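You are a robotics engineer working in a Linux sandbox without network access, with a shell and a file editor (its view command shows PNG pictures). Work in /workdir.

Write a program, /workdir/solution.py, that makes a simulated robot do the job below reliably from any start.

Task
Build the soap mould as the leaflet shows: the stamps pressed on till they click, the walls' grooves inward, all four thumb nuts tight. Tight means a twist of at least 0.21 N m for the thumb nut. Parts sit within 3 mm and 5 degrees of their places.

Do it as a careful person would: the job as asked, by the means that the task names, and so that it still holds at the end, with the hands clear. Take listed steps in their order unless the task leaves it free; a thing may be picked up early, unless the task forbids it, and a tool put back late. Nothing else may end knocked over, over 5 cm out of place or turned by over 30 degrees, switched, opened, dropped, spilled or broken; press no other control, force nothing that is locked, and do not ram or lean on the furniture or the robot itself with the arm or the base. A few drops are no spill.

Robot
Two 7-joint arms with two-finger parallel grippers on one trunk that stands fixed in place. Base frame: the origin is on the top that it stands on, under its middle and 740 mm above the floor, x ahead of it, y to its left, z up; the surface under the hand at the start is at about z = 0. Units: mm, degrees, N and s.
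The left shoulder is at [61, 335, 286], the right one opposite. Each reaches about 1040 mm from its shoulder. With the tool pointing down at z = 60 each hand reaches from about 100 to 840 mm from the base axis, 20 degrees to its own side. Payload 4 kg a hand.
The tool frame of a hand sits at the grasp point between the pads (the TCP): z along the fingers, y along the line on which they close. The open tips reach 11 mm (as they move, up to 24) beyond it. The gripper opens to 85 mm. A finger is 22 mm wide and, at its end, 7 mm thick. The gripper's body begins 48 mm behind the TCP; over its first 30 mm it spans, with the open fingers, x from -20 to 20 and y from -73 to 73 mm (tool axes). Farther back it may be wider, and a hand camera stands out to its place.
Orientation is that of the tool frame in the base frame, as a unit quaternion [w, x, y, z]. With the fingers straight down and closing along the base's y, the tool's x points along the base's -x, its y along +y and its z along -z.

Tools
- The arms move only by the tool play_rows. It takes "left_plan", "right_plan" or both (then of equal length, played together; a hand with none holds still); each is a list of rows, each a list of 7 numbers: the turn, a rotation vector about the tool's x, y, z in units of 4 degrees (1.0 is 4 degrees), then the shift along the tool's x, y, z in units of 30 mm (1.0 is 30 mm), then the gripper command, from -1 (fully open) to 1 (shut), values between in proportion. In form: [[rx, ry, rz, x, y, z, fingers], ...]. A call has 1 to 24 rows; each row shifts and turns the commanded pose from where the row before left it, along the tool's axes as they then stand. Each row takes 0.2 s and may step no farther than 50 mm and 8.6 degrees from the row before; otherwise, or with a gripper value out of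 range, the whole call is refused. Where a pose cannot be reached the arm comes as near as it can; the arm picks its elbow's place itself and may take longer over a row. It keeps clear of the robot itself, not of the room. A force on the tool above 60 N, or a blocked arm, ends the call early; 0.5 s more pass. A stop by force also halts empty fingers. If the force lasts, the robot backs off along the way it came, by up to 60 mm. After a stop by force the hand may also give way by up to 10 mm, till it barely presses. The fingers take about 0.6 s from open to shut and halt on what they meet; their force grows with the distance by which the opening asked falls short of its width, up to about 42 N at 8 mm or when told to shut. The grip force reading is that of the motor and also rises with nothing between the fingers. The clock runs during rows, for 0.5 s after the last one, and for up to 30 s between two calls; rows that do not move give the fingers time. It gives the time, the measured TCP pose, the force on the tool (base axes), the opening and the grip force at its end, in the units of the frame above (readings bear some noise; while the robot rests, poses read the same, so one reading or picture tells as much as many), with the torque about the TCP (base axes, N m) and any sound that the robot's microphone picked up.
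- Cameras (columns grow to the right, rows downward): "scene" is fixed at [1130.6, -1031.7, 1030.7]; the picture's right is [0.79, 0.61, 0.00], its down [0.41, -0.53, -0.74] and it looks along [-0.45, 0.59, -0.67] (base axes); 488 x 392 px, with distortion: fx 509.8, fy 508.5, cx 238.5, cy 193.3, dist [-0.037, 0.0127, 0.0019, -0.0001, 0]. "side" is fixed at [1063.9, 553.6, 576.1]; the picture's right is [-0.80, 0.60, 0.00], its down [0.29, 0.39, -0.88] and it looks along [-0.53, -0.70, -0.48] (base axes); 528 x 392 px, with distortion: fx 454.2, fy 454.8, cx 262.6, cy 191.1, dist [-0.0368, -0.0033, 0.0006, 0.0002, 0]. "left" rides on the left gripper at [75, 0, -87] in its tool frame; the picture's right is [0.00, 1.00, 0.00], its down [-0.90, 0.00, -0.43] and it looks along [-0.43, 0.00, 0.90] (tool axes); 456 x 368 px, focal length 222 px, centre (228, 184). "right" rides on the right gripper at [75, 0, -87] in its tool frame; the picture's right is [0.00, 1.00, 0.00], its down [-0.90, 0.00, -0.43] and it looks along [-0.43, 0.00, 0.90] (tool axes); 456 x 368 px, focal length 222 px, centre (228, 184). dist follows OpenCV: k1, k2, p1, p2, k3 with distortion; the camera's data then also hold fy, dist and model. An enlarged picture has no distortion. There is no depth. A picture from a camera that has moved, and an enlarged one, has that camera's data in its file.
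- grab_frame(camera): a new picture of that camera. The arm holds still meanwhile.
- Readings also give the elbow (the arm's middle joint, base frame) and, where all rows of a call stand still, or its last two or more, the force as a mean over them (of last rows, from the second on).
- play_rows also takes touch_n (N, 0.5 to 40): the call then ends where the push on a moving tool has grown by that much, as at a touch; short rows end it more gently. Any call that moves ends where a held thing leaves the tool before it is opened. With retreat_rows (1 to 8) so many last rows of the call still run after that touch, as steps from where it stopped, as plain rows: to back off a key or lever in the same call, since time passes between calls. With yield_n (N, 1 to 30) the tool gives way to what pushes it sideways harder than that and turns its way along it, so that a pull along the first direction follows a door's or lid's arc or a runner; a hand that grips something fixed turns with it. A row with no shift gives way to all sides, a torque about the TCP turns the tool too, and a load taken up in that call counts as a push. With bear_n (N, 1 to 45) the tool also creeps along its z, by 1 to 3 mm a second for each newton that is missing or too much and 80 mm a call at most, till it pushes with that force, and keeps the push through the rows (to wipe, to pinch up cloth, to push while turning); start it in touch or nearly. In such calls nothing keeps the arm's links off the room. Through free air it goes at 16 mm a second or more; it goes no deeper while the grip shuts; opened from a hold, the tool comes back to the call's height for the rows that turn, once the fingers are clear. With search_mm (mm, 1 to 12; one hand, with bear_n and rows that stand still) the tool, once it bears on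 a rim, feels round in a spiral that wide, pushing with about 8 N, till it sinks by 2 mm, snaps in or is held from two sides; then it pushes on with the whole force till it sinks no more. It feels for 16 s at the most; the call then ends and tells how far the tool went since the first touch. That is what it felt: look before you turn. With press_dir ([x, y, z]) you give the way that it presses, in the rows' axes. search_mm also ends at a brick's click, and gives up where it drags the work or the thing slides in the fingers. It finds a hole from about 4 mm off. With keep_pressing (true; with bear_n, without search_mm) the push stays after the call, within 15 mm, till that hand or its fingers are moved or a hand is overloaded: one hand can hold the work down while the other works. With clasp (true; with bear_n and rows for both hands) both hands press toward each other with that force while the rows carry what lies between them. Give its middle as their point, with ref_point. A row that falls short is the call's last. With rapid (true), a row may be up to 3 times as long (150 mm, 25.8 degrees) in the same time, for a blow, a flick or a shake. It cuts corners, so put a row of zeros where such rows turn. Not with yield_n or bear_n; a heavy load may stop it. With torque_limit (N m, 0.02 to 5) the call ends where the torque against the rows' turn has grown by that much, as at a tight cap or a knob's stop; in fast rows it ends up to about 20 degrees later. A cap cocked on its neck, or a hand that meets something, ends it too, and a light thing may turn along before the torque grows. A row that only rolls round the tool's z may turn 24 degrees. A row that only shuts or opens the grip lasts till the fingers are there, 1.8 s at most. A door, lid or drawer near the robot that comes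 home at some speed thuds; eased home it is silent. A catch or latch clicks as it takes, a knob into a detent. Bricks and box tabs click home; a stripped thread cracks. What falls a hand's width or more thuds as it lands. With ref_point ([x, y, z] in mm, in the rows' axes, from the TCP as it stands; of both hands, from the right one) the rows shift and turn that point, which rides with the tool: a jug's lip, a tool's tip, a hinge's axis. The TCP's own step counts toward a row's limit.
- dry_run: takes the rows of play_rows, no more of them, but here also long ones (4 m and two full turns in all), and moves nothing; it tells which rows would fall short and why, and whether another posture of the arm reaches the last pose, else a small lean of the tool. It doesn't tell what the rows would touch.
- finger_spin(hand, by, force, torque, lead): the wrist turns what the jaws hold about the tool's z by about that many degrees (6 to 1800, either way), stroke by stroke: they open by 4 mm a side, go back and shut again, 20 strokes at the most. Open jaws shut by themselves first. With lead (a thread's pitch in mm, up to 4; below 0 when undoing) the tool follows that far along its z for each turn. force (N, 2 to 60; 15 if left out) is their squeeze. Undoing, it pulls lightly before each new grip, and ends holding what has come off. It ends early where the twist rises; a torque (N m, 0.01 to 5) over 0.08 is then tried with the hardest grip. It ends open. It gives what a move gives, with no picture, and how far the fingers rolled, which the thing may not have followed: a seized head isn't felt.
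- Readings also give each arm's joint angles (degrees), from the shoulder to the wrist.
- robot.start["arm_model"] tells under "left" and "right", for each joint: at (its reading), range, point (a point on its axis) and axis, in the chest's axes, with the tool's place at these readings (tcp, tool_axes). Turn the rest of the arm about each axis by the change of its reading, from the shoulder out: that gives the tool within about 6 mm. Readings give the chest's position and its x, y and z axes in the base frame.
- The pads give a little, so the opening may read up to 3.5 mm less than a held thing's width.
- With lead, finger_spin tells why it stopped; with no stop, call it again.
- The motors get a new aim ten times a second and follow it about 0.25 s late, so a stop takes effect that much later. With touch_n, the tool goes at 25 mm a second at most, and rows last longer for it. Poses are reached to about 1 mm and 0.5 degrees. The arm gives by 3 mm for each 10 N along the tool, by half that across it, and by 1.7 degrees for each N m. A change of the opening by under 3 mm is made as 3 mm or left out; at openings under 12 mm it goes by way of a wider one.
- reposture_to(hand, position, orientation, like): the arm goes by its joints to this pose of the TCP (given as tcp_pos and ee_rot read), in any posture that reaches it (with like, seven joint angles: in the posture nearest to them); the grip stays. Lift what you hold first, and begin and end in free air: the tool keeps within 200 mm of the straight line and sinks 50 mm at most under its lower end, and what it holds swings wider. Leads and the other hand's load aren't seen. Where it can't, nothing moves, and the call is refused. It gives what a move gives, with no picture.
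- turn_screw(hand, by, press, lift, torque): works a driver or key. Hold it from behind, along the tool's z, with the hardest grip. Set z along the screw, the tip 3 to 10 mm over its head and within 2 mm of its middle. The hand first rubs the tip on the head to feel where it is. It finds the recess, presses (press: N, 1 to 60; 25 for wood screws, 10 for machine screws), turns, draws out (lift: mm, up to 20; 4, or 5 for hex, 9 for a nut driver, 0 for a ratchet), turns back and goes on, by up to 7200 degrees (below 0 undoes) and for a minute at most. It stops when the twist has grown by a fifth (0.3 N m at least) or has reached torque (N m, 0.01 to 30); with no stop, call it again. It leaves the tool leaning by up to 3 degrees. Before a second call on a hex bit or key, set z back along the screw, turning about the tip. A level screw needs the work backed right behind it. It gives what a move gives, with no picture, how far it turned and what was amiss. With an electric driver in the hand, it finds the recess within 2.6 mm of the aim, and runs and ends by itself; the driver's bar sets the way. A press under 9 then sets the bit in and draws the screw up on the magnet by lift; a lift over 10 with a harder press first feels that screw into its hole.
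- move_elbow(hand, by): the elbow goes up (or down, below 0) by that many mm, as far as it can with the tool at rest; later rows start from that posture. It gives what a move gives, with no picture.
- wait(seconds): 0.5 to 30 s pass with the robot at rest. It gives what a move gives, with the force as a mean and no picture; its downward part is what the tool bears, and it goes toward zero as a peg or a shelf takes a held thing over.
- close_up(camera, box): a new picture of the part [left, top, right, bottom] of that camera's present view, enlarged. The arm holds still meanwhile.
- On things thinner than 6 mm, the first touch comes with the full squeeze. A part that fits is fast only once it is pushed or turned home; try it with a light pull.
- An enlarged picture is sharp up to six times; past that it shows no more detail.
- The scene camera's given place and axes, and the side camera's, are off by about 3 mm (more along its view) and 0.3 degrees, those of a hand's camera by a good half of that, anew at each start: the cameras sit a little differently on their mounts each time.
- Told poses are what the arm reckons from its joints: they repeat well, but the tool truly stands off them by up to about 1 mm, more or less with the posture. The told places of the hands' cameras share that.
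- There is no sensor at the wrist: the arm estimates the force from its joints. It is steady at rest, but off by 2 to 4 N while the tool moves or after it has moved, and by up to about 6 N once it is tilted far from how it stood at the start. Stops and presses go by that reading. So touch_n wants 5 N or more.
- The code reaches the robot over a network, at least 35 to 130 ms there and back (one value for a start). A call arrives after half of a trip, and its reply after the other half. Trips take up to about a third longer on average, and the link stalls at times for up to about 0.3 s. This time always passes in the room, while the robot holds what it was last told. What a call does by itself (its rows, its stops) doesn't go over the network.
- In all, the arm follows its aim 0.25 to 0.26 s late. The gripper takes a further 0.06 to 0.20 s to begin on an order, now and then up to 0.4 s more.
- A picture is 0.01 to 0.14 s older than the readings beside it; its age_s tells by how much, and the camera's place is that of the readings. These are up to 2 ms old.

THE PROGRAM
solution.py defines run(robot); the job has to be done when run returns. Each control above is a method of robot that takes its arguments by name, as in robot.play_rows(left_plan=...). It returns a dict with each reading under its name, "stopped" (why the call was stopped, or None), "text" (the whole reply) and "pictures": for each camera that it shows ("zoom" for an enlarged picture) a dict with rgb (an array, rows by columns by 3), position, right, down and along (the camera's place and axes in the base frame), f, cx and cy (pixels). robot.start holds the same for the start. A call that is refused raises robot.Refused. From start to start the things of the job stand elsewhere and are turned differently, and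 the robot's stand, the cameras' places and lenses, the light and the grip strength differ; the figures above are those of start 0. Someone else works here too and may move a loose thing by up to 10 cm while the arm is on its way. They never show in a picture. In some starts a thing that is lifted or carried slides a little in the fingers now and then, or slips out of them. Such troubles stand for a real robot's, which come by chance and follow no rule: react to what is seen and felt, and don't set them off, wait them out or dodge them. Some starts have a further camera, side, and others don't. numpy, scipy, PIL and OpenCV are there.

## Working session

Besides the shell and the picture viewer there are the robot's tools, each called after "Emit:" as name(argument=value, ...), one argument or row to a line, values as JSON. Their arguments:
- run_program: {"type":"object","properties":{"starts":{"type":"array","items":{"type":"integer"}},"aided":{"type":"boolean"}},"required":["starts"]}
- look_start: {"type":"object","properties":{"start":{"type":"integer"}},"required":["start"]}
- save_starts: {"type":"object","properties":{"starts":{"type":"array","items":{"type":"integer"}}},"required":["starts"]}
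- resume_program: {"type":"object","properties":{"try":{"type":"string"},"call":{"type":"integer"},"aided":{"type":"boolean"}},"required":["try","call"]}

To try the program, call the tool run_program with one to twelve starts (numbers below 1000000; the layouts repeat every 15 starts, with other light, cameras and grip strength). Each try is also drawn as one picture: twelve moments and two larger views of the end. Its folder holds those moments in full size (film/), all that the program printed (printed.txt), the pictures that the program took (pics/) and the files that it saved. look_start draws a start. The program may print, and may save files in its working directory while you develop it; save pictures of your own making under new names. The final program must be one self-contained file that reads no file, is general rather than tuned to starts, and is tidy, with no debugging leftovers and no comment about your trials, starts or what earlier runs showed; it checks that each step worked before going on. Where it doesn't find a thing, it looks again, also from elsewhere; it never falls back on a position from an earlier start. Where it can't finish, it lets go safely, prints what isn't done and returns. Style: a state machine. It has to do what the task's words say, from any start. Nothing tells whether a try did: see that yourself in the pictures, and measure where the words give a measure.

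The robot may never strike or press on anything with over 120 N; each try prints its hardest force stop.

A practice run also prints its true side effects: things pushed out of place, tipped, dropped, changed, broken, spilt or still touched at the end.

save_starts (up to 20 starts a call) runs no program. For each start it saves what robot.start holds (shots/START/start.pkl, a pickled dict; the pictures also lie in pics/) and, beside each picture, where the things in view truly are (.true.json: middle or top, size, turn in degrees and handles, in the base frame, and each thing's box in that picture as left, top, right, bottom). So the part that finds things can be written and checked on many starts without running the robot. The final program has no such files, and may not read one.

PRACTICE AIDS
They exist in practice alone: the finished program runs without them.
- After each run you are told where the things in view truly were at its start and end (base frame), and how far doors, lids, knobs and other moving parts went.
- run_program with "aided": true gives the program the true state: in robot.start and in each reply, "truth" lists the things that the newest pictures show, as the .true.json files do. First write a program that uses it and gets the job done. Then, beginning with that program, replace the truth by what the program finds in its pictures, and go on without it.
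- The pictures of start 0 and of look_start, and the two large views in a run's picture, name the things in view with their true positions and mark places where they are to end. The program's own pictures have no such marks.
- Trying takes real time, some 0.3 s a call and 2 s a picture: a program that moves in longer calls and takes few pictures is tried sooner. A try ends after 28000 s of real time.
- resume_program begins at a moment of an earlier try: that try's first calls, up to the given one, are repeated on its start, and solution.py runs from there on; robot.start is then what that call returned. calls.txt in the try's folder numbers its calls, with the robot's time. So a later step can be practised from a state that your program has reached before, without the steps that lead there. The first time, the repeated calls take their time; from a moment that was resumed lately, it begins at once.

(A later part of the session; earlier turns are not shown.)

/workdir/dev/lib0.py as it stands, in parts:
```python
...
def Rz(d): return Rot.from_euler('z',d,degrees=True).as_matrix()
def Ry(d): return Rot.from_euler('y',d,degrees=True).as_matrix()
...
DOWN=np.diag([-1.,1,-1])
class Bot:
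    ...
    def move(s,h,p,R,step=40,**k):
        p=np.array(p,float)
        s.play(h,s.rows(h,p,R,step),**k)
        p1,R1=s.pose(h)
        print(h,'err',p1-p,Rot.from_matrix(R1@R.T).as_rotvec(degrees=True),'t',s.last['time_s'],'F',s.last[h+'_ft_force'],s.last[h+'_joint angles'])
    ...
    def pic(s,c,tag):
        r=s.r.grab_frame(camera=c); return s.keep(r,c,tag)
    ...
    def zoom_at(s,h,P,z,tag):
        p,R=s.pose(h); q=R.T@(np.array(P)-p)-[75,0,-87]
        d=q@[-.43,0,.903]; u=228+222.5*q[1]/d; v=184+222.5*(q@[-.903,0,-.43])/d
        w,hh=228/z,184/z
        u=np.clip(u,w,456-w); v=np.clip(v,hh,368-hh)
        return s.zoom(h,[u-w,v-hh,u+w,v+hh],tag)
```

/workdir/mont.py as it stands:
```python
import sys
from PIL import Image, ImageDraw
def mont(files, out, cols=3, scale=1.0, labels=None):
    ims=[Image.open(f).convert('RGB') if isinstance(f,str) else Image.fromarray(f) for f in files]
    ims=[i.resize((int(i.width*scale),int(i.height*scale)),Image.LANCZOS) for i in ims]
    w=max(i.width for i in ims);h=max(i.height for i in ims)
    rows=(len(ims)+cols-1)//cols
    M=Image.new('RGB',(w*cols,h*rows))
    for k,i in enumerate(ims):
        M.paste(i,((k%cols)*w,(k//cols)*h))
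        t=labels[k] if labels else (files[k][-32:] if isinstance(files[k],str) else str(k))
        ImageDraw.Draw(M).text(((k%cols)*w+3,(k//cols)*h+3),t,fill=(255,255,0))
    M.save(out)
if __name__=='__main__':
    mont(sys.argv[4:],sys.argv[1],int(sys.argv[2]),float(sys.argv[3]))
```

Emit:
run_program(
  starts=[0,1,3,5,6,8,9,11],
  aided=true,
)

```text
start 0: the program ran to its end; ended at 8 s after 12 calls; force stops 0; side effects: none; picture: runs/005_start0/film.png
truly, at the start (base frame, mm): soap mould base middle [432.0, -137.0, 60.0], turned 81.0 degrees; long mould wall middle [335.0, -512.0, 37.0], turned 6.0 degrees; short mould wall middle [399.0, -367.0, 37.0], turned 171.0 degrees; long mould wall middle [349.0, -408.0, 37.0], turned -7.0 degrees; short mould wall middle [408.0, -312.0, 37.0], turned 171.0 degrees; long divider middle [460.0, 30.0, 35.0], turned 171.0 degrees; cross divider middle [466.0, 70.0, 35.0], turned 171.0 degrees; clamp bar middle [479.0, 159.0, 30.0], turned 171.0 degrees; cross divider middle [472.0, 109.0, 35.0], turned 171.0 degrees; clamp bar middle [489.0, 222.0, 30.0], turned 171.0 degrees; lavender soap stamp middle [502.0, -554.0, 13.0], turned 168.0 degrees; mint soap stamp middle [665.0, -99.0, 15.0], turned -166.0 degrees; honey soap stamp middle [641.0, -267.0, 15.0], turned -93.0 degrees; honey soap stamp middle [591.0, 52.0, 20.0], turned 46.0 degrees; mint soap stamp middle [632.0, -333.0, 14.0], turned -111.0 degrees; lavender soap stamp middle [573.0, -543.0, 20.0], turned 53.0 degrees
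truly, at the end (base frame, mm): soap mould base middle [432.0, -137.0, 60.0], turned 81.0 degrees; long mould wall middle [335.0, -512.0, 37.0], turned 6.0 degrees; short mould wall middle [399.0, -367.0, 37.0], turned 171.0 degrees; long mould wall middle [349.0, -408.0, 37.0], turned -7.0 degrees; short mould wall middle [408.0, -312.0, 37.0], turned 171.0 degrees; long divider middle [460.0, 30.0, 35.0], turned 171.0 degrees; cross divider middle [466.0, 70.0, 35.0], turned 171.0 degrees; clamp bar middle [479.0, 159.0, 30.0], turned 171.0 degrees; cross divider middle [472.0, 109.0, 35.0], turned 171.0 degrees; clamp bar middle [489.0, 222.0, 30.0], turned 171.0 degrees; lavender soap stamp middle [502.0, -554.0, 13.0], turned 168.0 degrees; mint soap stamp middle [665.0, -99.0, 15.0], turned -166.0 degrees; honey soap stamp middle [641.0, -267.0, 15.0], turned -93.0 degrees; honey soap stamp middle [591.0, 52.0, 20.0], turned 46.0 degrees; mint soap stamp middle [632.0, -333.0, 14.0], turned -111.0 degrees; lavender soap stamp middle [573.0, -543.0, 20.0], turned 53.0 degrees

start 1: the program ran to its end; ended at 9 s after 12 calls; force stops 0; side effects: none; picture: runs/005_start1/film.png
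truly, at the start (base frame, mm): soap mould base middle [492.0, 32.0, 60.0], turned 100.0 degrees; long mould wall middle [610.0, -403.0, 11.0], turned -171.0 degrees; short mould wall middle [556.0, -250.0, 37.0], turned -172.0 degrees; long mould wall middle [637.0, -286.0, 37.0], turned 12.0 degrees; short mould wall middle [525.0, -141.0, 37.0], turned -170.0 degrees; long divider middle [465.0, 200.0, 35.0], turned -170.0 degrees; cross divider middle [458.0, 239.0, 35.0], turned -170.0 degrees; clamp bar middle [442.0, 328.0, 30.0], turned -170.0 degrees; cross divider middle [451.0, 279.0, 35.0], turned -170.0 degrees; clamp bar middle [431.0, 391.0, 30.0], turned -170.0 degrees; lavender soap stamp middle [649.0, -140.0, 20.0], turned 104.0 degrees; mint soap stamp middle [707.0, -133.0, 20.0], turned 100.0 degrees; honey soap stamp middle [639.0, -2.0, 20.0], turned 100.0 degrees; honey soap stamp middle [715.0, 9.0, 20.0], turned -168.0 degrees; mint soap stamp middle [714.0, -73.0, 20.0], turned -19.0 degrees; lavender soap stamp middle [696.0, -212.0, 20.0], turned 17.0 degrees
truly, at the end (base frame, mm): soap mould base middle [492.0, 32.0, 60.0], turned 100.0 degrees; long mould wall middle [610.0, -403.0, 11.0], turned -171.0 degrees; short mould wall middle [556.0, -250.0, 37.0], turned -172.0 degrees; long mould wall middle [637.0, -286.0, 37.0], turned 12.0 degrees; short mould wall middle [525.0, -141.0, 37.0], turned -170.0 degrees; long divider middle [465.0, 200.0, 35.0], turned -170.0 degrees; cross divider middle [458.0, 239.0, 35.0], turned -170.0 degrees; clamp bar middle [442.0, 328.0, 30.0], turned -170.0 degrees; cross divider middle [451.0, 279.0, 35.0], turned -170.0 degrees; clamp bar middle [431.0, 391.0, 30.0], turned -170.0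 degrees; lavender soap stamp middle [649.0, -140.0, 20.0], turned 104.0 degrees; mint soap stamp middle [707.0, -133.0, 20.0], turned 100.0 degrees; honey soap stamp middle [639.0, -2.0, 20.0], turned 100.0 degrees; honey soap stamp middle [715.0, 9.0, 20.0], turned -168.0 degrees; mint soap stamp middle [714.0, -73.0, 20.0], turned -19.0 degrees; lavender soap stamp middle [696.0, -212.0, 20.0], turned 17.0 degrees

start 3: the program ran to its end; ended at 8 s after 12 calls; force stops 0; side effects: none; picture: runs/005_start3/film.png
truly, at the start (base frame, mm): soap mould base middle [483.0, -17.0, 60.0], turned 96.0 degrees; long mould wall middle [475.0, -425.0, 34.0], turned -20.0 degrees; short mould wall middle [509.0, -248.0, 37.0], turned -174.0 degrees; long mould wall middle [423.0, -293.0, 37.0], turned -171.0 degrees; short mould wall middle [503.0, -192.0, 37.0], turned -174.0 degrees; long divider middle [467.0, 152.0, 35.0], turned -174.0 degrees; cross divider middle [463.0, 192.0, 35.0], turned -174.0 degrees; clamp bar middle [454.0, 281.0, 30.0], turned -174.0 degrees; cross divider middle [459.0, 232.0, 35.0], turned -174.0 degrees; clamp bar middle [447.0, 345.0, 30.0], turned -174.0 degrees; lavender soap stamp middle [724.0, -334.0, 20.0], turned 9.0 degrees; mint soap stamp middle [612.0, 96.0, 20.0], turned 29.0 degrees; honey soap stamp middle [674.0, 48.0, 20.0], turned 83.0 degrees; honey soap stamp middle [661.0, -51.0, 20.0], turned -93.0 degrees; mint soap stamp middle [645.0, -156.0, 20.0], turned 16.0 degrees; lavender soap stamp middle [605.0, -302.0, 20.0], turned 119.0 degrees
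truly, at the end (base frame, mm): soap mould base middle [483.0, -17.0, 60.0], turned 96.0 degrees; long mould wall middle [475.0, -425.0, 34.0], turned -20.0 degrees; short mould wall middle [509.0, -248.0, 37.0], turned -174.0 degrees; long mould wall middle [423.0, -293.0, 37.0], turned -171.0 degrees; short mould wall middle [503.0, -192.0, 37.0], turned -174.0 degrees; long divider middle [467.0, 152.0, 35.0], turned -174.0 degrees; cross divider middle [463.0, 192.0, 35.0], turned -174.0 degrees; clamp bar middle [454.0, 281.0, 30.0], turned -174.0 degrees; cross divider middle [459.0, 232.0, 35.0], turned -174.0 degrees; clamp bar middle [447.0, 345.0, 30.0], turned -174.0 degrees; lavender soap stamp middle [724.0, -334.0, 20.0], turned 9.0 degrees; mint soap stamp middle [612.0, 96.0, 20.0], turned 29.0 degrees; honey soap stamp middle [674.0, 48.0, 20.0], turned 83.0 degrees; honey soap stamp middle [661.0, -51.0, 20.0], turned -93.0 degrees; mint soap stamp middle [645.0, -156.0, 20.0], turned 16.0 degrees; lavender soap stamp middle [605.0, -302.0, 20.0], turned 119.0 degrees

start 5: the program ran to its end; ended at 9 s after 12 calls; force stops 0; side effects: none; picture: runs/005_start5/film.png
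truly, at the start (base frame, mm): soap mould base middle [469.0, 17.0, 60.0], turned 85.0 degrees; long mould wall middle [377.0, -363.0, 37.0], turned 8.0 degrees; short mould wall middle [398.0, -233.0, 37.0], turned 177.0 degrees; long mould wall middle [458.0, -279.0, 37.0], turned 175.0 degrees; short mould wall middle [454.0, -159.0, 37.0], turned 175.0 degrees; long divider middle [487.0, 186.0, 35.0], turned 175.0 degrees; cross divider middle [491.0, 225.0, 35.0], turned 175.0 degrees; clamp bar middle [500.0, 315.0, 30.0], turned 175.0 degrees; cross divider middle [495.0, 265.0, 35.0], turned 175.0 degrees; clamp bar middle [506.0, 379.0, 30.0], turned 175.0 degrees; lavender soap stamp middle [629.0, -402.0, 13.0], turned -61.0 degrees; mint soap stamp middle [625.0, -171.0, 20.0], turned -173.0 degrees; honey soap stamp middle [700.0, 78.0, 15.0], turned -128.0 degrees; honey soap stamp middle [719.0, 220.0, 13.0], turned -46.0 degrees; mint soap stamp middle [681.0, -282.0, 6.0], turned -20.0 degrees; lavender soap stamp middle [681.0, -138.0, 14.0], turned -132.0 degrees
truly, at the end (base frame, mm): soap mould base middle [469.0, 17.0, 60.0], turned 85.0 degrees; long mould wall middle [377.0, -363.0, 37.0], turned 8.0 degrees; short mould wall middle [398.0, -233.0, 37.0], turned 177.0 degrees; long mould wall middle [458.0, -279.0, 37.0], turned 175.0 degrees; short mould wall middle [454.0, -159.0, 37.0], turned 175.0 degrees; long divider middle [487.0, 186.0, 35.0], turned 175.0 degrees; cross divider middle [491.0, 225.0, 35.0], turned 175.0 degrees; clamp bar middle [500.0, 315.0, 30.0], turned 175.0 degrees; cross divider middle [495.0, 265.0, 35.0], turned 175.0 degrees; clamp bar middle [506.0, 379.0, 30.0], turned 175.0 degrees; lavender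 soap stamp middle [629.0, -402.0, 13.0], turned -61.0 degrees; mint soap stamp middle [625.0, -171.0, 20.0], turned -173.0 degrees; honey soap stamp middle [700.0, 78.0, 15.0], turned -128.0 degrees; honey soap stamp middle [719.0, 220.0, 13.0], turned -46.0 degrees; mint soap stamp middle [681.0, -282.0, 6.0], turned -20.0 degrees; lavender soap stamp middle [681.0, -138.0, 14.0], turned -132.0 degrees

start 6: the program ran to its end; ended at 8 s after 12 calls; force stops 0; side effects: none; picture: runs/005_start6/film.png
truly, at the start (base frame, mm): soap mould base middle [483.0, -39.0, 60.0], turned 105.0 degrees; long mould wall middle [570.0, -400.0, 37.0], turned -171.0 degrees; short mould wall middle [544.0, -263.0, 37.0], turned -165.0 degrees; long mould wall middle [575.0, -320.0, 37.0], turned -165.0 degrees; short mould wall middle [530.0, -208.0, 37.0], turned -165.0 degrees; long divider middle [442.0, 126.0, 35.0], turned -165.0 degrees; cross divider middle [431.0, 165.0, 35.0], turned -165.0 degrees; clamp bar middle [408.0, 252.0, 30.0], turned -165.0 degrees; cross divider middle [421.0, 204.0, 35.0], turned -165.0 degrees; clamp bar middle [392.0, 314.0, 30.0], turned -165.0 degrees; lavender soap stamp middle [772.0, -358.0, 20.0], turned -9.0 degrees; mint soap stamp middle [722.0, -170.0, 20.0], turned -17.0 degrees; honey soap stamp middle [721.0, -60.0, 15.0], turned 94.0 degrees; honey soap stamp middle [641.0, 251.0, 14.0], turned 172.0 degrees; mint soap stamp middle [658.0, -146.0, 20.0], turned 132.0 degrees; lavender soap stamp middle [773.0, -229.0, 6.0], turned -173.0 degrees
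truly, at the end (base frame, mm): soap mould base middle [483.0, -39.0, 60.0], turned 105.0 degrees; long mould wall middle [570.0, -400.0, 37.0], turned -171.0 degrees; short mould wall middle [544.0, -263.0, 37.0], turned -165.0 degrees; long mould wall middle [575.0, -320.0, 37.0], turned -165.0 degrees; short mould wall middle [530.0, -208.0, 37.0], turned -165.0 degrees; long divider middle [442.0, 126.0, 35.0], turned -165.0 degrees; cross divider middle [431.0, 165.0, 35.0], turned -165.0 degrees; clamp bar middle [408.0, 252.0, 30.0], turned -165.0 degrees; cross divider middle [421.0, 204.0, 35.0], turned -165.0 degrees; clamp bar middle [392.0, 314.0, 30.0], turned -165.0 degrees; lavender soap stamp middle [772.0, -358.0, 20.0], turned -9.0 degrees; mint soap stamp middle [722.0, -170.0, 20.0], turned -17.0 degrees; honey soap stamp middle [721.0, -60.0, 15.0], turned 94.0 degrees; honey soap stamp middle [641.0, 251.0, 14.0], turned 172.0 degrees; mint soap stamp middle [658.0, -146.0, 20.0], turned 132.0 degrees; lavender soap stamp middle [773.0, -229.0, 6.0], turned -173.0 degrees

start 8: the program ran to its end; ended at 8 s after 12 calls; force stops 0; side effects: none; picture: runs/005_start8/film.png
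truly, at the start (base frame, mm): soap mould base middle [369.0, -7.0, 60.0], turned 135.0 degrees; long mould wall middle [674.0, -291.0, 20.0], turned 65.0 degrees; short mould wall middle [533.0, -170.0, 37.0], turned -135.0 degrees; long mould wall middle [589.0, -205.0, 37.0], turned -135.0 degrees; short mould wall middle [543.0, -110.0, 37.0], turned -135.0 degrees; long divider middle [250.0, 115.0, 35.0], turned -135.0 degrees; cross divider middle [222.0, 143.0, 35.0], turned -135.0 degrees; clamp bar middle [159.0, 207.0, 30.0], turned -135.0 degrees; cross divider middle [194.0, 172.0, 35.0], turned -135.0 degrees; clamp bar middle [114.0, 253.0, 30.0], turned -135.0 degrees; lavender soap stamp middle [730.0, -113.0, 20.0], turned 135.0 degrees; mint soap stamp middle [627.0, 9.0, 20.0], turned -89.0 degrees; honey soap stamp middle [630.0, -86.0, 20.0], turned 53.0 degrees; honey soap stamp middle [282.0, 245.0, 20.0], turned 171.0 degrees; mint soap stamp middle [591.0, 71.0, 20.0], turned -80.0 degrees; lavender soap stamp middle [743.0, -59.0, 13.0], turned -172.0 degrees
truly, at the end (base frame, mm): soap mould base middle [369.0, -7.0, 60.0], turned 135.0 degrees; long mould wall middle [674.0, -291.0, 20.0], turned 65.0 degrees; short mould wall middle [533.0, -170.0, 37.0], turned -135.0 degrees; long mould wall middle [589.0, -205.0, 37.0], turned -135.0 degrees; short mould wall middle [543.0, -110.0, 37.0], turned -135.0 degrees; long divider middle [250.0, 115.0, 35.0], turned -135.0 degrees; cross divider middle [222.0, 143.0, 35.0], turned -135.0 degrees; clamp bar middle [159.0, 207.0, 30.0], turned -135.0 degrees; cross divider middle [194.0, 172.0, 35.0], turned -135.0 degrees; clamp bar middle [114.0, 253.0, 30.0], turned -135.0 degrees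; lavender soap stamp middle [730.0, -113.0, 20.0], turned 135.0 degrees; mint soap stamp middle [627.0, 9.0, 20.0], turned -89.0 degrees; honey soap stamp middle [630.0, -86.0, 20.0], turned 53.0 degrees; honey soap stamp middle [282.0, 245.0, 20.0], turned 171.0 degrees; mint soap stamp middle [591.0, 71.0, 20.0], turned -80.0 degrees; lavender soap stamp middle [743.0, -59.0, 13.0], turned -172.0 degrees

start 9: the program ran to its end; ended at 7 s after 12 calls; force stops 0; side effects: none; picture: runs/005_start9/film.png
truly, at the start (base frame, mm): soap mould base middle [413.0, -35.0, 60.0], turned 140.0 degrees; long mould wall middle [700.0, -250.0, 37.0], turned -130.0 degrees; short mould wall middle [594.0, -181.0, 37.0], turned -130.0 degrees; long mould wall middle [609.0, -269.0, 37.0], turned 41.0 degrees; short mould wall middle [807.0, -223.0, 6.0], turned -130.0 degrees; long divider middle [284.0, 75.0, 35.0], turned -130.0 degrees; cross divider middle [253.0, 100.0, 35.0], turned -130.0 degrees; clamp bar middle [183.0, 157.0, 30.0], turned -130.0 degrees; cross divider middle [222.0, 125.0, 35.0], turned -130.0 degrees; clamp bar middle [134.0, 198.0, 30.0], turned -130.0 degrees; lavender soap stamp middle [817.0, -77.0, 14.0], turned 176.0 degrees; mint soap stamp middle [599.0, 50.0, 20.0], turned -122.0 degrees; honey soap stamp middle [563.0, 171.0, 6.0], turned -164.0 degrees; honey soap stamp middle [394.0, 272.0, 15.0], turned -42.0 degrees; mint soap stamp middle [667.0, -91.0, 20.0], turned 123.0 degrees; lavender soap stamp middle [708.0, -22.0, 20.0], turned -125.0 degrees
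truly, at the end (base frame, mm): soap mould base middle [413.0, -35.0, 60.0], turned 140.0 degrees; long mould wall middle [700.0, -250.0, 37.0], turned -130.0 degrees; short mould wall middle [594.0, -181.0, 37.0], turned -130.0 degrees; long mould wall middle [609.0, -269.0, 37.0], turned 41.0 degrees; short mould wall middle [807.0, -223.0, 6.0], turned -130.0 degrees; long divider middle [284.0, 75.0, 35.0], turned -130.0 degrees; cross divider middle [253.0, 100.0, 35.0], turned -130.0 degrees; clamp bar middle [183.0, 157.0, 30.0], turned -130.0 degrees; cross divider middle [222.0, 125.0, 35.0], turned -130.0 degrees; clamp bar middle [134.0, 198.0, 30.0], turned -130.0 degrees; lavender soap stamp middle [817.0, -77.0, 14.0], turned 176.0 degrees; mint soap stamp middle [599.0, 50.0, 20.0], turned -122.0 degrees; honey soap stamp middle [563.0, 171.0, 6.0], turned -164.0 degrees; honey soap stamp middle [394.0, 272.0, 15.0], turned -42.0 degrees; mint soap stamp middle [667.0, -91.0, 20.0], turned 123.0 degrees; lavender soap stamp middle [708.0, -22.0, 20.0], turned -125.0 degrees

start 11: the program ran to its end; ended at 7 s after 12 calls; force stops 0; side effects: none; picture: runs/005_start11/film.png
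truly, at the start (base frame, mm): soap mould base middle [456.0, -16.0, 60.0], turned 105.0 degrees; long mould wall middle [493.0, -401.0, 37.0], turned 21.0 degrees; short mould wall middle [517.0, -240.0, 37.0], turned -165.0 degrees; long mould wall middle [547.0, -298.0, 37.0], turned -165.0 degrees; short mould wall middle [503.0, -186.0, 37.0], turned -165.0 degrees; long divider middle [415.0, 149.0, 35.0], turned -165.0 degrees; cross divider middle [405.0, 187.0, 35.0], turned -165.0 degrees; clamp bar middle [382.0, 274.0, 30.0], turned -165.0 degrees; cross divider middle [394.0, 226.0, 35.0], turned -165.0 degrees; clamp bar middle [365.0, 336.0, 30.0], turned -165.0 degrees; lavender soap stamp middle [771.0, -348.0, 14.0], turned 130.0 degrees; mint soap stamp middle [723.0, -289.0, 20.0], turned 33.0 degrees; honey soap stamp middle [675.0, 95.0, 6.0], turned -116.0 degrees; honey soap stamp middle [681.0, 41.0, 6.0], turned -92.0 degrees; mint soap stamp middle [671.0, -38.0, 20.0], turned -124.0 degrees; lavender soap stamp middle [623.0, -79.0, 20.0], turned 141.0 degrees
truly, at the end (base frame, mm): soap mould base middle [456.0, -16.0, 60.0], turned 105.0 degrees; long mould wall middle [493.0, -401.0, 37.0], turned 21.0 degrees; short mould wall middle [517.0, -240.0, 37.0], turned -165.0 degrees; long mould wall middle [547.0, -298.0, 37.0], turned -165.0 degrees; short mould wall middle [503.0, -186.0, 37.0], turned -165.0 degrees; long divider middle [415.0, 149.0, 35.0], turned -165.0 degrees; cross divider middle [405.0, 187.0, 35.0], turned -165.0 degrees; clamp bar middle [382.0, 274.0, 30.0], turned -165.0 degrees; cross divider middle [394.0, 226.0, 35.0], turned -165.0 degrees; clamp bar middle [365.0, 336.0, 30.0], turned -165.0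 degrees; lavender soap stamp middle [771.0, -348.0, 14.0], turned 130.0 degrees; mint soap stamp middle [723.0, -289.0, 20.0], turned 33.0 degrees; honey soap stamp middle [675.0, 95.0, 6.0], turned -116.0 degrees; honey soap stamp middle [681.0, 41.0, 6.0], turned -92.0 degrees; mint soap stamp middle [671.0, -38.0, 20.0], turned -124.0 degrees; lavender soap stamp middle [623.0, -79.0, 20.0], turned 141.0 degrees
```

```bash
cd /workdir; ls runs; cat > dev/pm.py <<'E'
import sys,pickle
sys.path.insert(0,'/workdir')
from mont import mont
fs=sys.argv[4:]
mont([pickle.load(open(f,'rb'))['rgb'] for f in fs],sys.argv[1],int(sys.argv[2]),float(sys.argv[3]),[f[-26:-4] for f in fs])
E
python3 dev/pm.py v/a.png 4 1 runs/0*/leaf.pkl;python3 dev/pm.py v/b.png 4 1 runs/0*/n0.pkl
```

```text
002_start14
003_start14
004_start14
005_start0
005_start1
005_start11
005_start3
005_start5
005_start6
005_start8
005_start9
```

View /workdir/v/a.png

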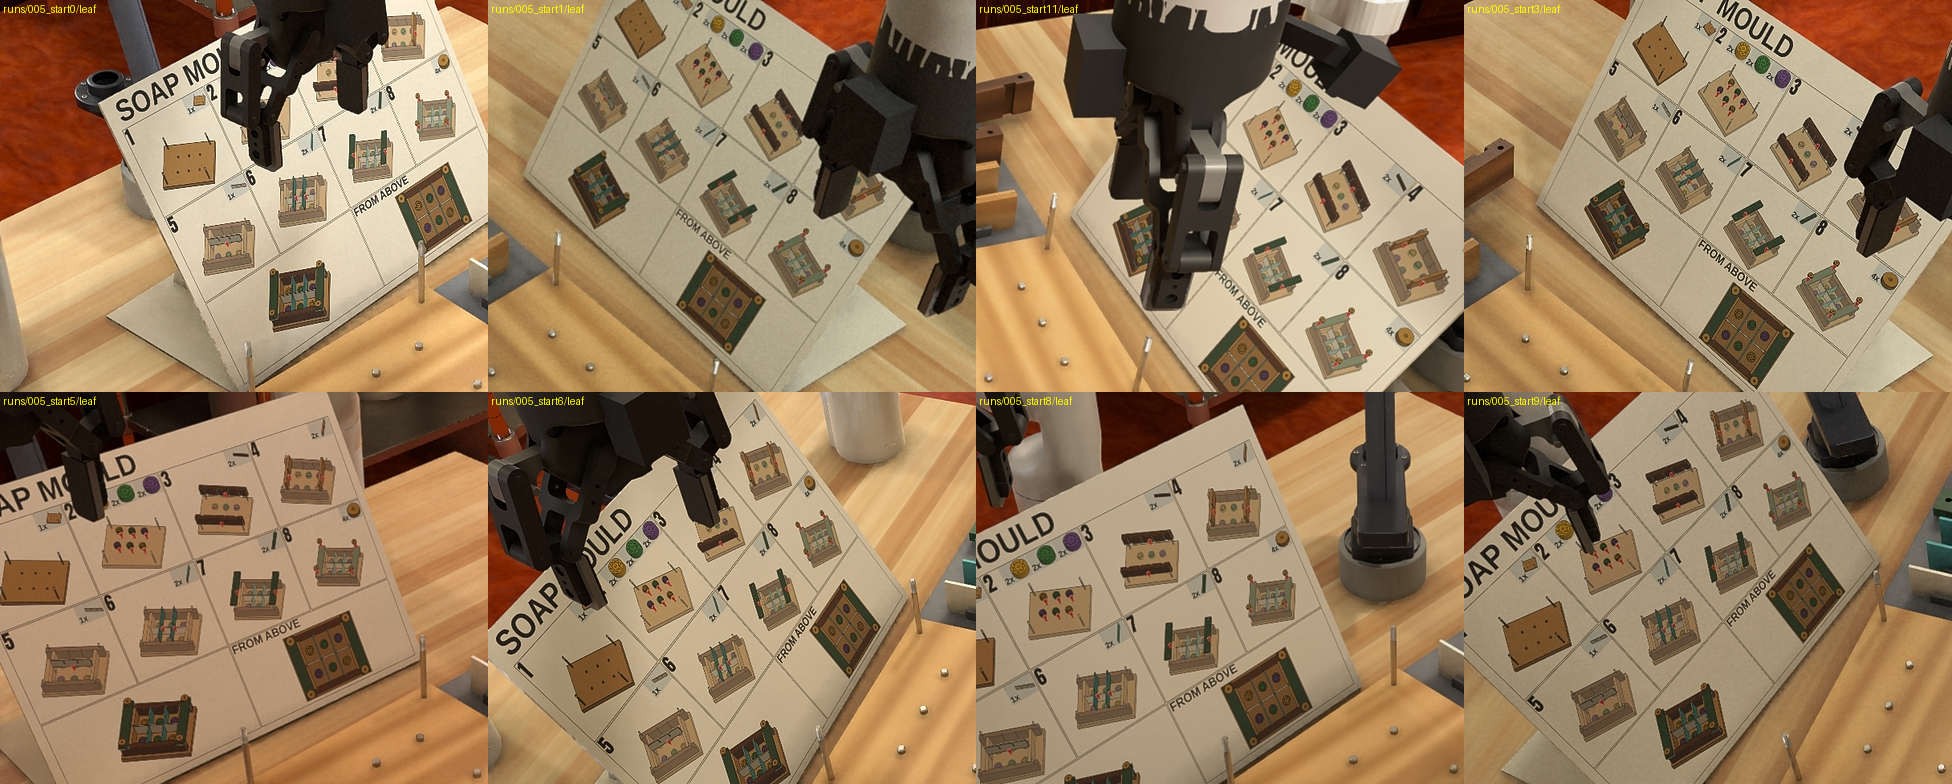

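View /workdir/v/b.png

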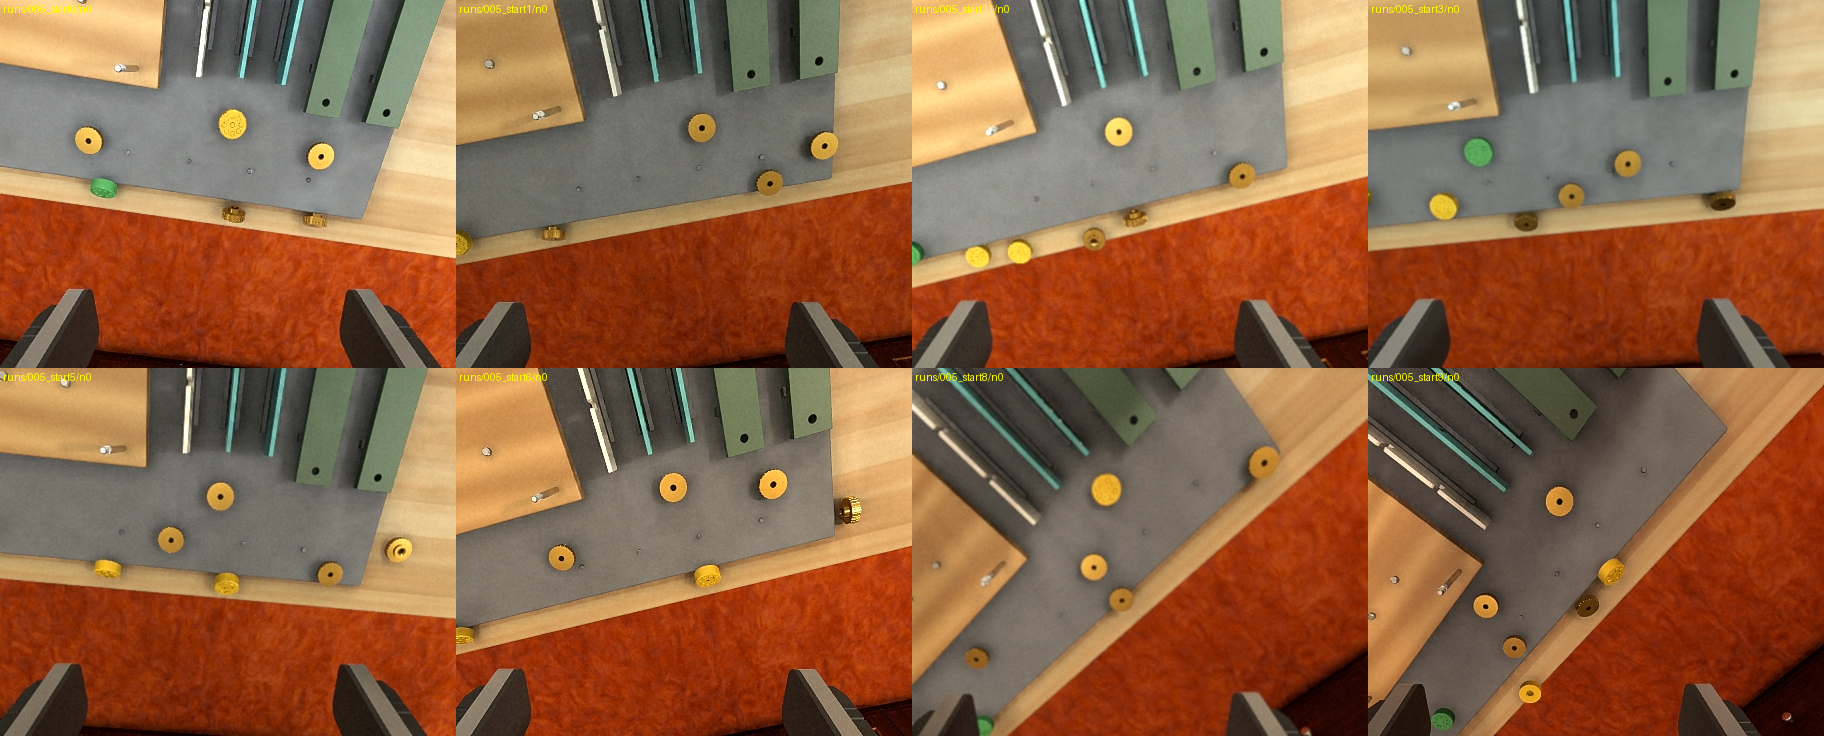

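```bash
cd /workdir
cat > dev/e3.py <<'E'
def run(robot):
    b=Bot(robot)
    c=np.array([469.,17,0]); yaw=-5
    F=lambda x,y,z: c+Rz(yaw)@np.array([x,y,z],float)
    b.move('right',[450,-350,350],DOWN)
    b.move('left',[483,248,350],DOWN)
    k=0
    for P,R in ((F(200,400,130),DOWN),(F(100,440,60),Ry(-30)@DOWN),(F(60,200,200),DOWN),(F(80,0,260),DOWN),(F(30,60,300),DOWN),(F(60,-50,250),Rz(-40)@DOWN),(F(0,0,280),Rz(-90)@DOWN)):
        b.move('left',P,R)
        b.pic('left',f'p{k}')
        if k<2:
            b.zoom_at('left',F(195,440,10),5,f'p{k}a'); b.zoom_at('left',F(215,365,25),5,f'p{k}b')
        elif k==2:
            for j,Q in enumerate((F(0,168,35),F(70,168,35),F(70,230,35),F(70,330,35),F(170,190,25))): b.zoom_at('left',Q,3,f'p{k}{"abcde"[j]}')
        else:
            for j,Q in enumerate((F(0,0,30),F(85,110,70),F(85,-110,70),F(-85,110,70),F(-85,-110,70))): b.zoom_at('left',Q,3,f'p{k}{"abcde"[j]}')
        k+=1
E
cat dev/lib0.py dev/e3.py | sed "s/^        print(h,'err'.*$/        pass/" > solution.py
```

```text
(no output)
```

Emit:
run_program(
  starts=[5],
)

```text
start 5: the program ran to its end; ended at 24 s after 45 calls; force stops 0; side effects: none; picture: runs/006_start5/film.png
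truly, at the start (base frame, mm): soap mould base middle [469.0, 17.0, 60.0], turned 85.0 degrees; long mould wall middle [377.0, -363.0, 37.0], turned 8.0 degrees; short mould wall middle [398.0, -233.0, 37.0], turned 177.0 degrees; long mould wall middle [458.0, -279.0, 37.0], turned 175.0 degrees; short mould wall middle [454.0, -159.0, 37.0], turned 175.0 degrees; long divider middle [487.0, 186.0, 35.0], turned 175.0 degrees; cross divider middle [491.0, 225.0, 35.0], turned 175.0 degrees; clamp bar middle [500.0, 315.0, 30.0], turned 175.0 degrees; cross divider middle [495.0, 265.0, 35.0], turned 175.0 degrees; clamp bar middle [506.0, 379.0, 30.0], turned 175.0 degrees; lavender soap stamp middle [629.0, -402.0, 13.0], turned -61.0 degrees; mint soap stamp middle [625.0, -171.0, 20.0], turned -173.0 degrees; honey soap stamp middle [700.0, 78.0, 15.0], turned -128.0 degrees; honey soap stamp middle [719.0, 220.0, 13.0], turned -46.0 degrees; mint soap stamp middle [681.0, -282.0, 6.0], turned -20.0 degrees; lavender soap stamp middle [681.0, -138.0, 14.0], turned -132.0 degrees
truly, at the end (base frame, mm): soap mould base middle [469.0, 17.0, 60.0], turned 85.0 degrees; long mould wall middle [377.0, -363.0, 37.0], turned 8.0 degrees; short mould wall middle [398.0, -233.0, 37.0], turned 177.0 degrees; long mould wall middle [458.0, -279.0, 37.0], turned 175.0 degrees; short mould wall middle [454.0, -159.0, 37.0], turned 175.0 degrees; long divider middle [487.0, 186.0, 35.0], turned 175.0 degrees; cross divider middle [491.0, 225.0, 35.0], turned 175.0 degrees; clamp bar middle [500.0, 315.0, 30.0], turned 175.0 degrees; cross divider middle [495.0, 265.0, 35.0], turned 175.0 degrees; clamp bar middle [506.0, 379.0, 30.0], turned 175.0 degrees; lavender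 soap stamp middle [629.0, -402.0, 13.0], turned -61.0 degrees; mint soap stamp middle [625.0, -171.0, 20.0], turned -173.0 degrees; honey soap stamp middle [700.0, 78.0, 15.0], turned -128.0 degrees; honey soap stamp middle [719.0, 220.0, 13.0], turned -46.0 degrees; mint soap stamp middle [681.0, -282.0, 6.0], turned -20.0 degrees; lavender soap stamp middle [681.0, -138.0, 14.0], turned -132.0 degrees
```

```bash
cd /workdir; d=$(ls -d runs/*_start5 | tail -1); echo $d; python3 dev/pm.py v/a.png 4 1 $d/p{0,0a,0b,1,1a,1b,2,2a,2b,2c,2d,2e}.pkl
```

```text
runs/006_start5
```

View /workdir/v/a.png

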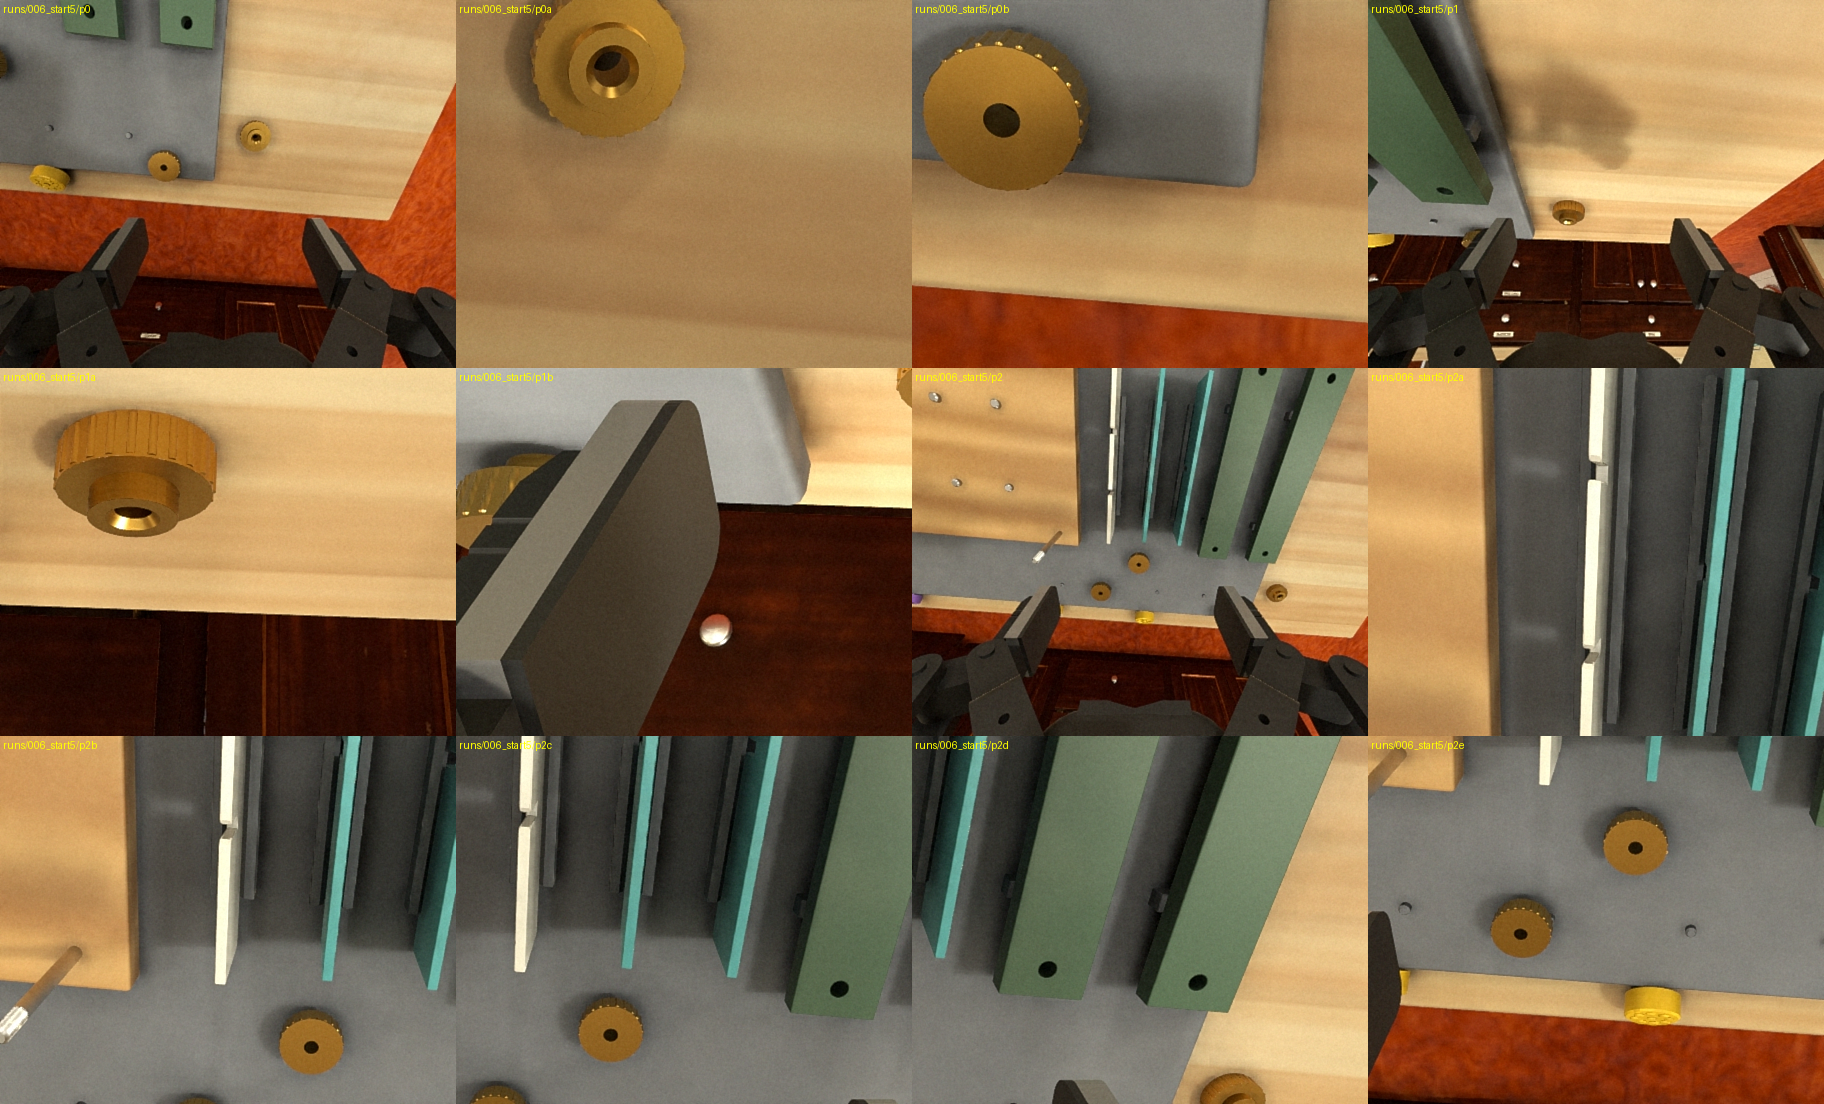

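```bash
cd /workdir; d=runs/006_start5; python3 dev/pm.py v/a.png 4 1 $d/p{3,3a,3b,3c,4,4d,4e,5,5c,6,6b,6d}.pkl
```

```text
(no output)
```

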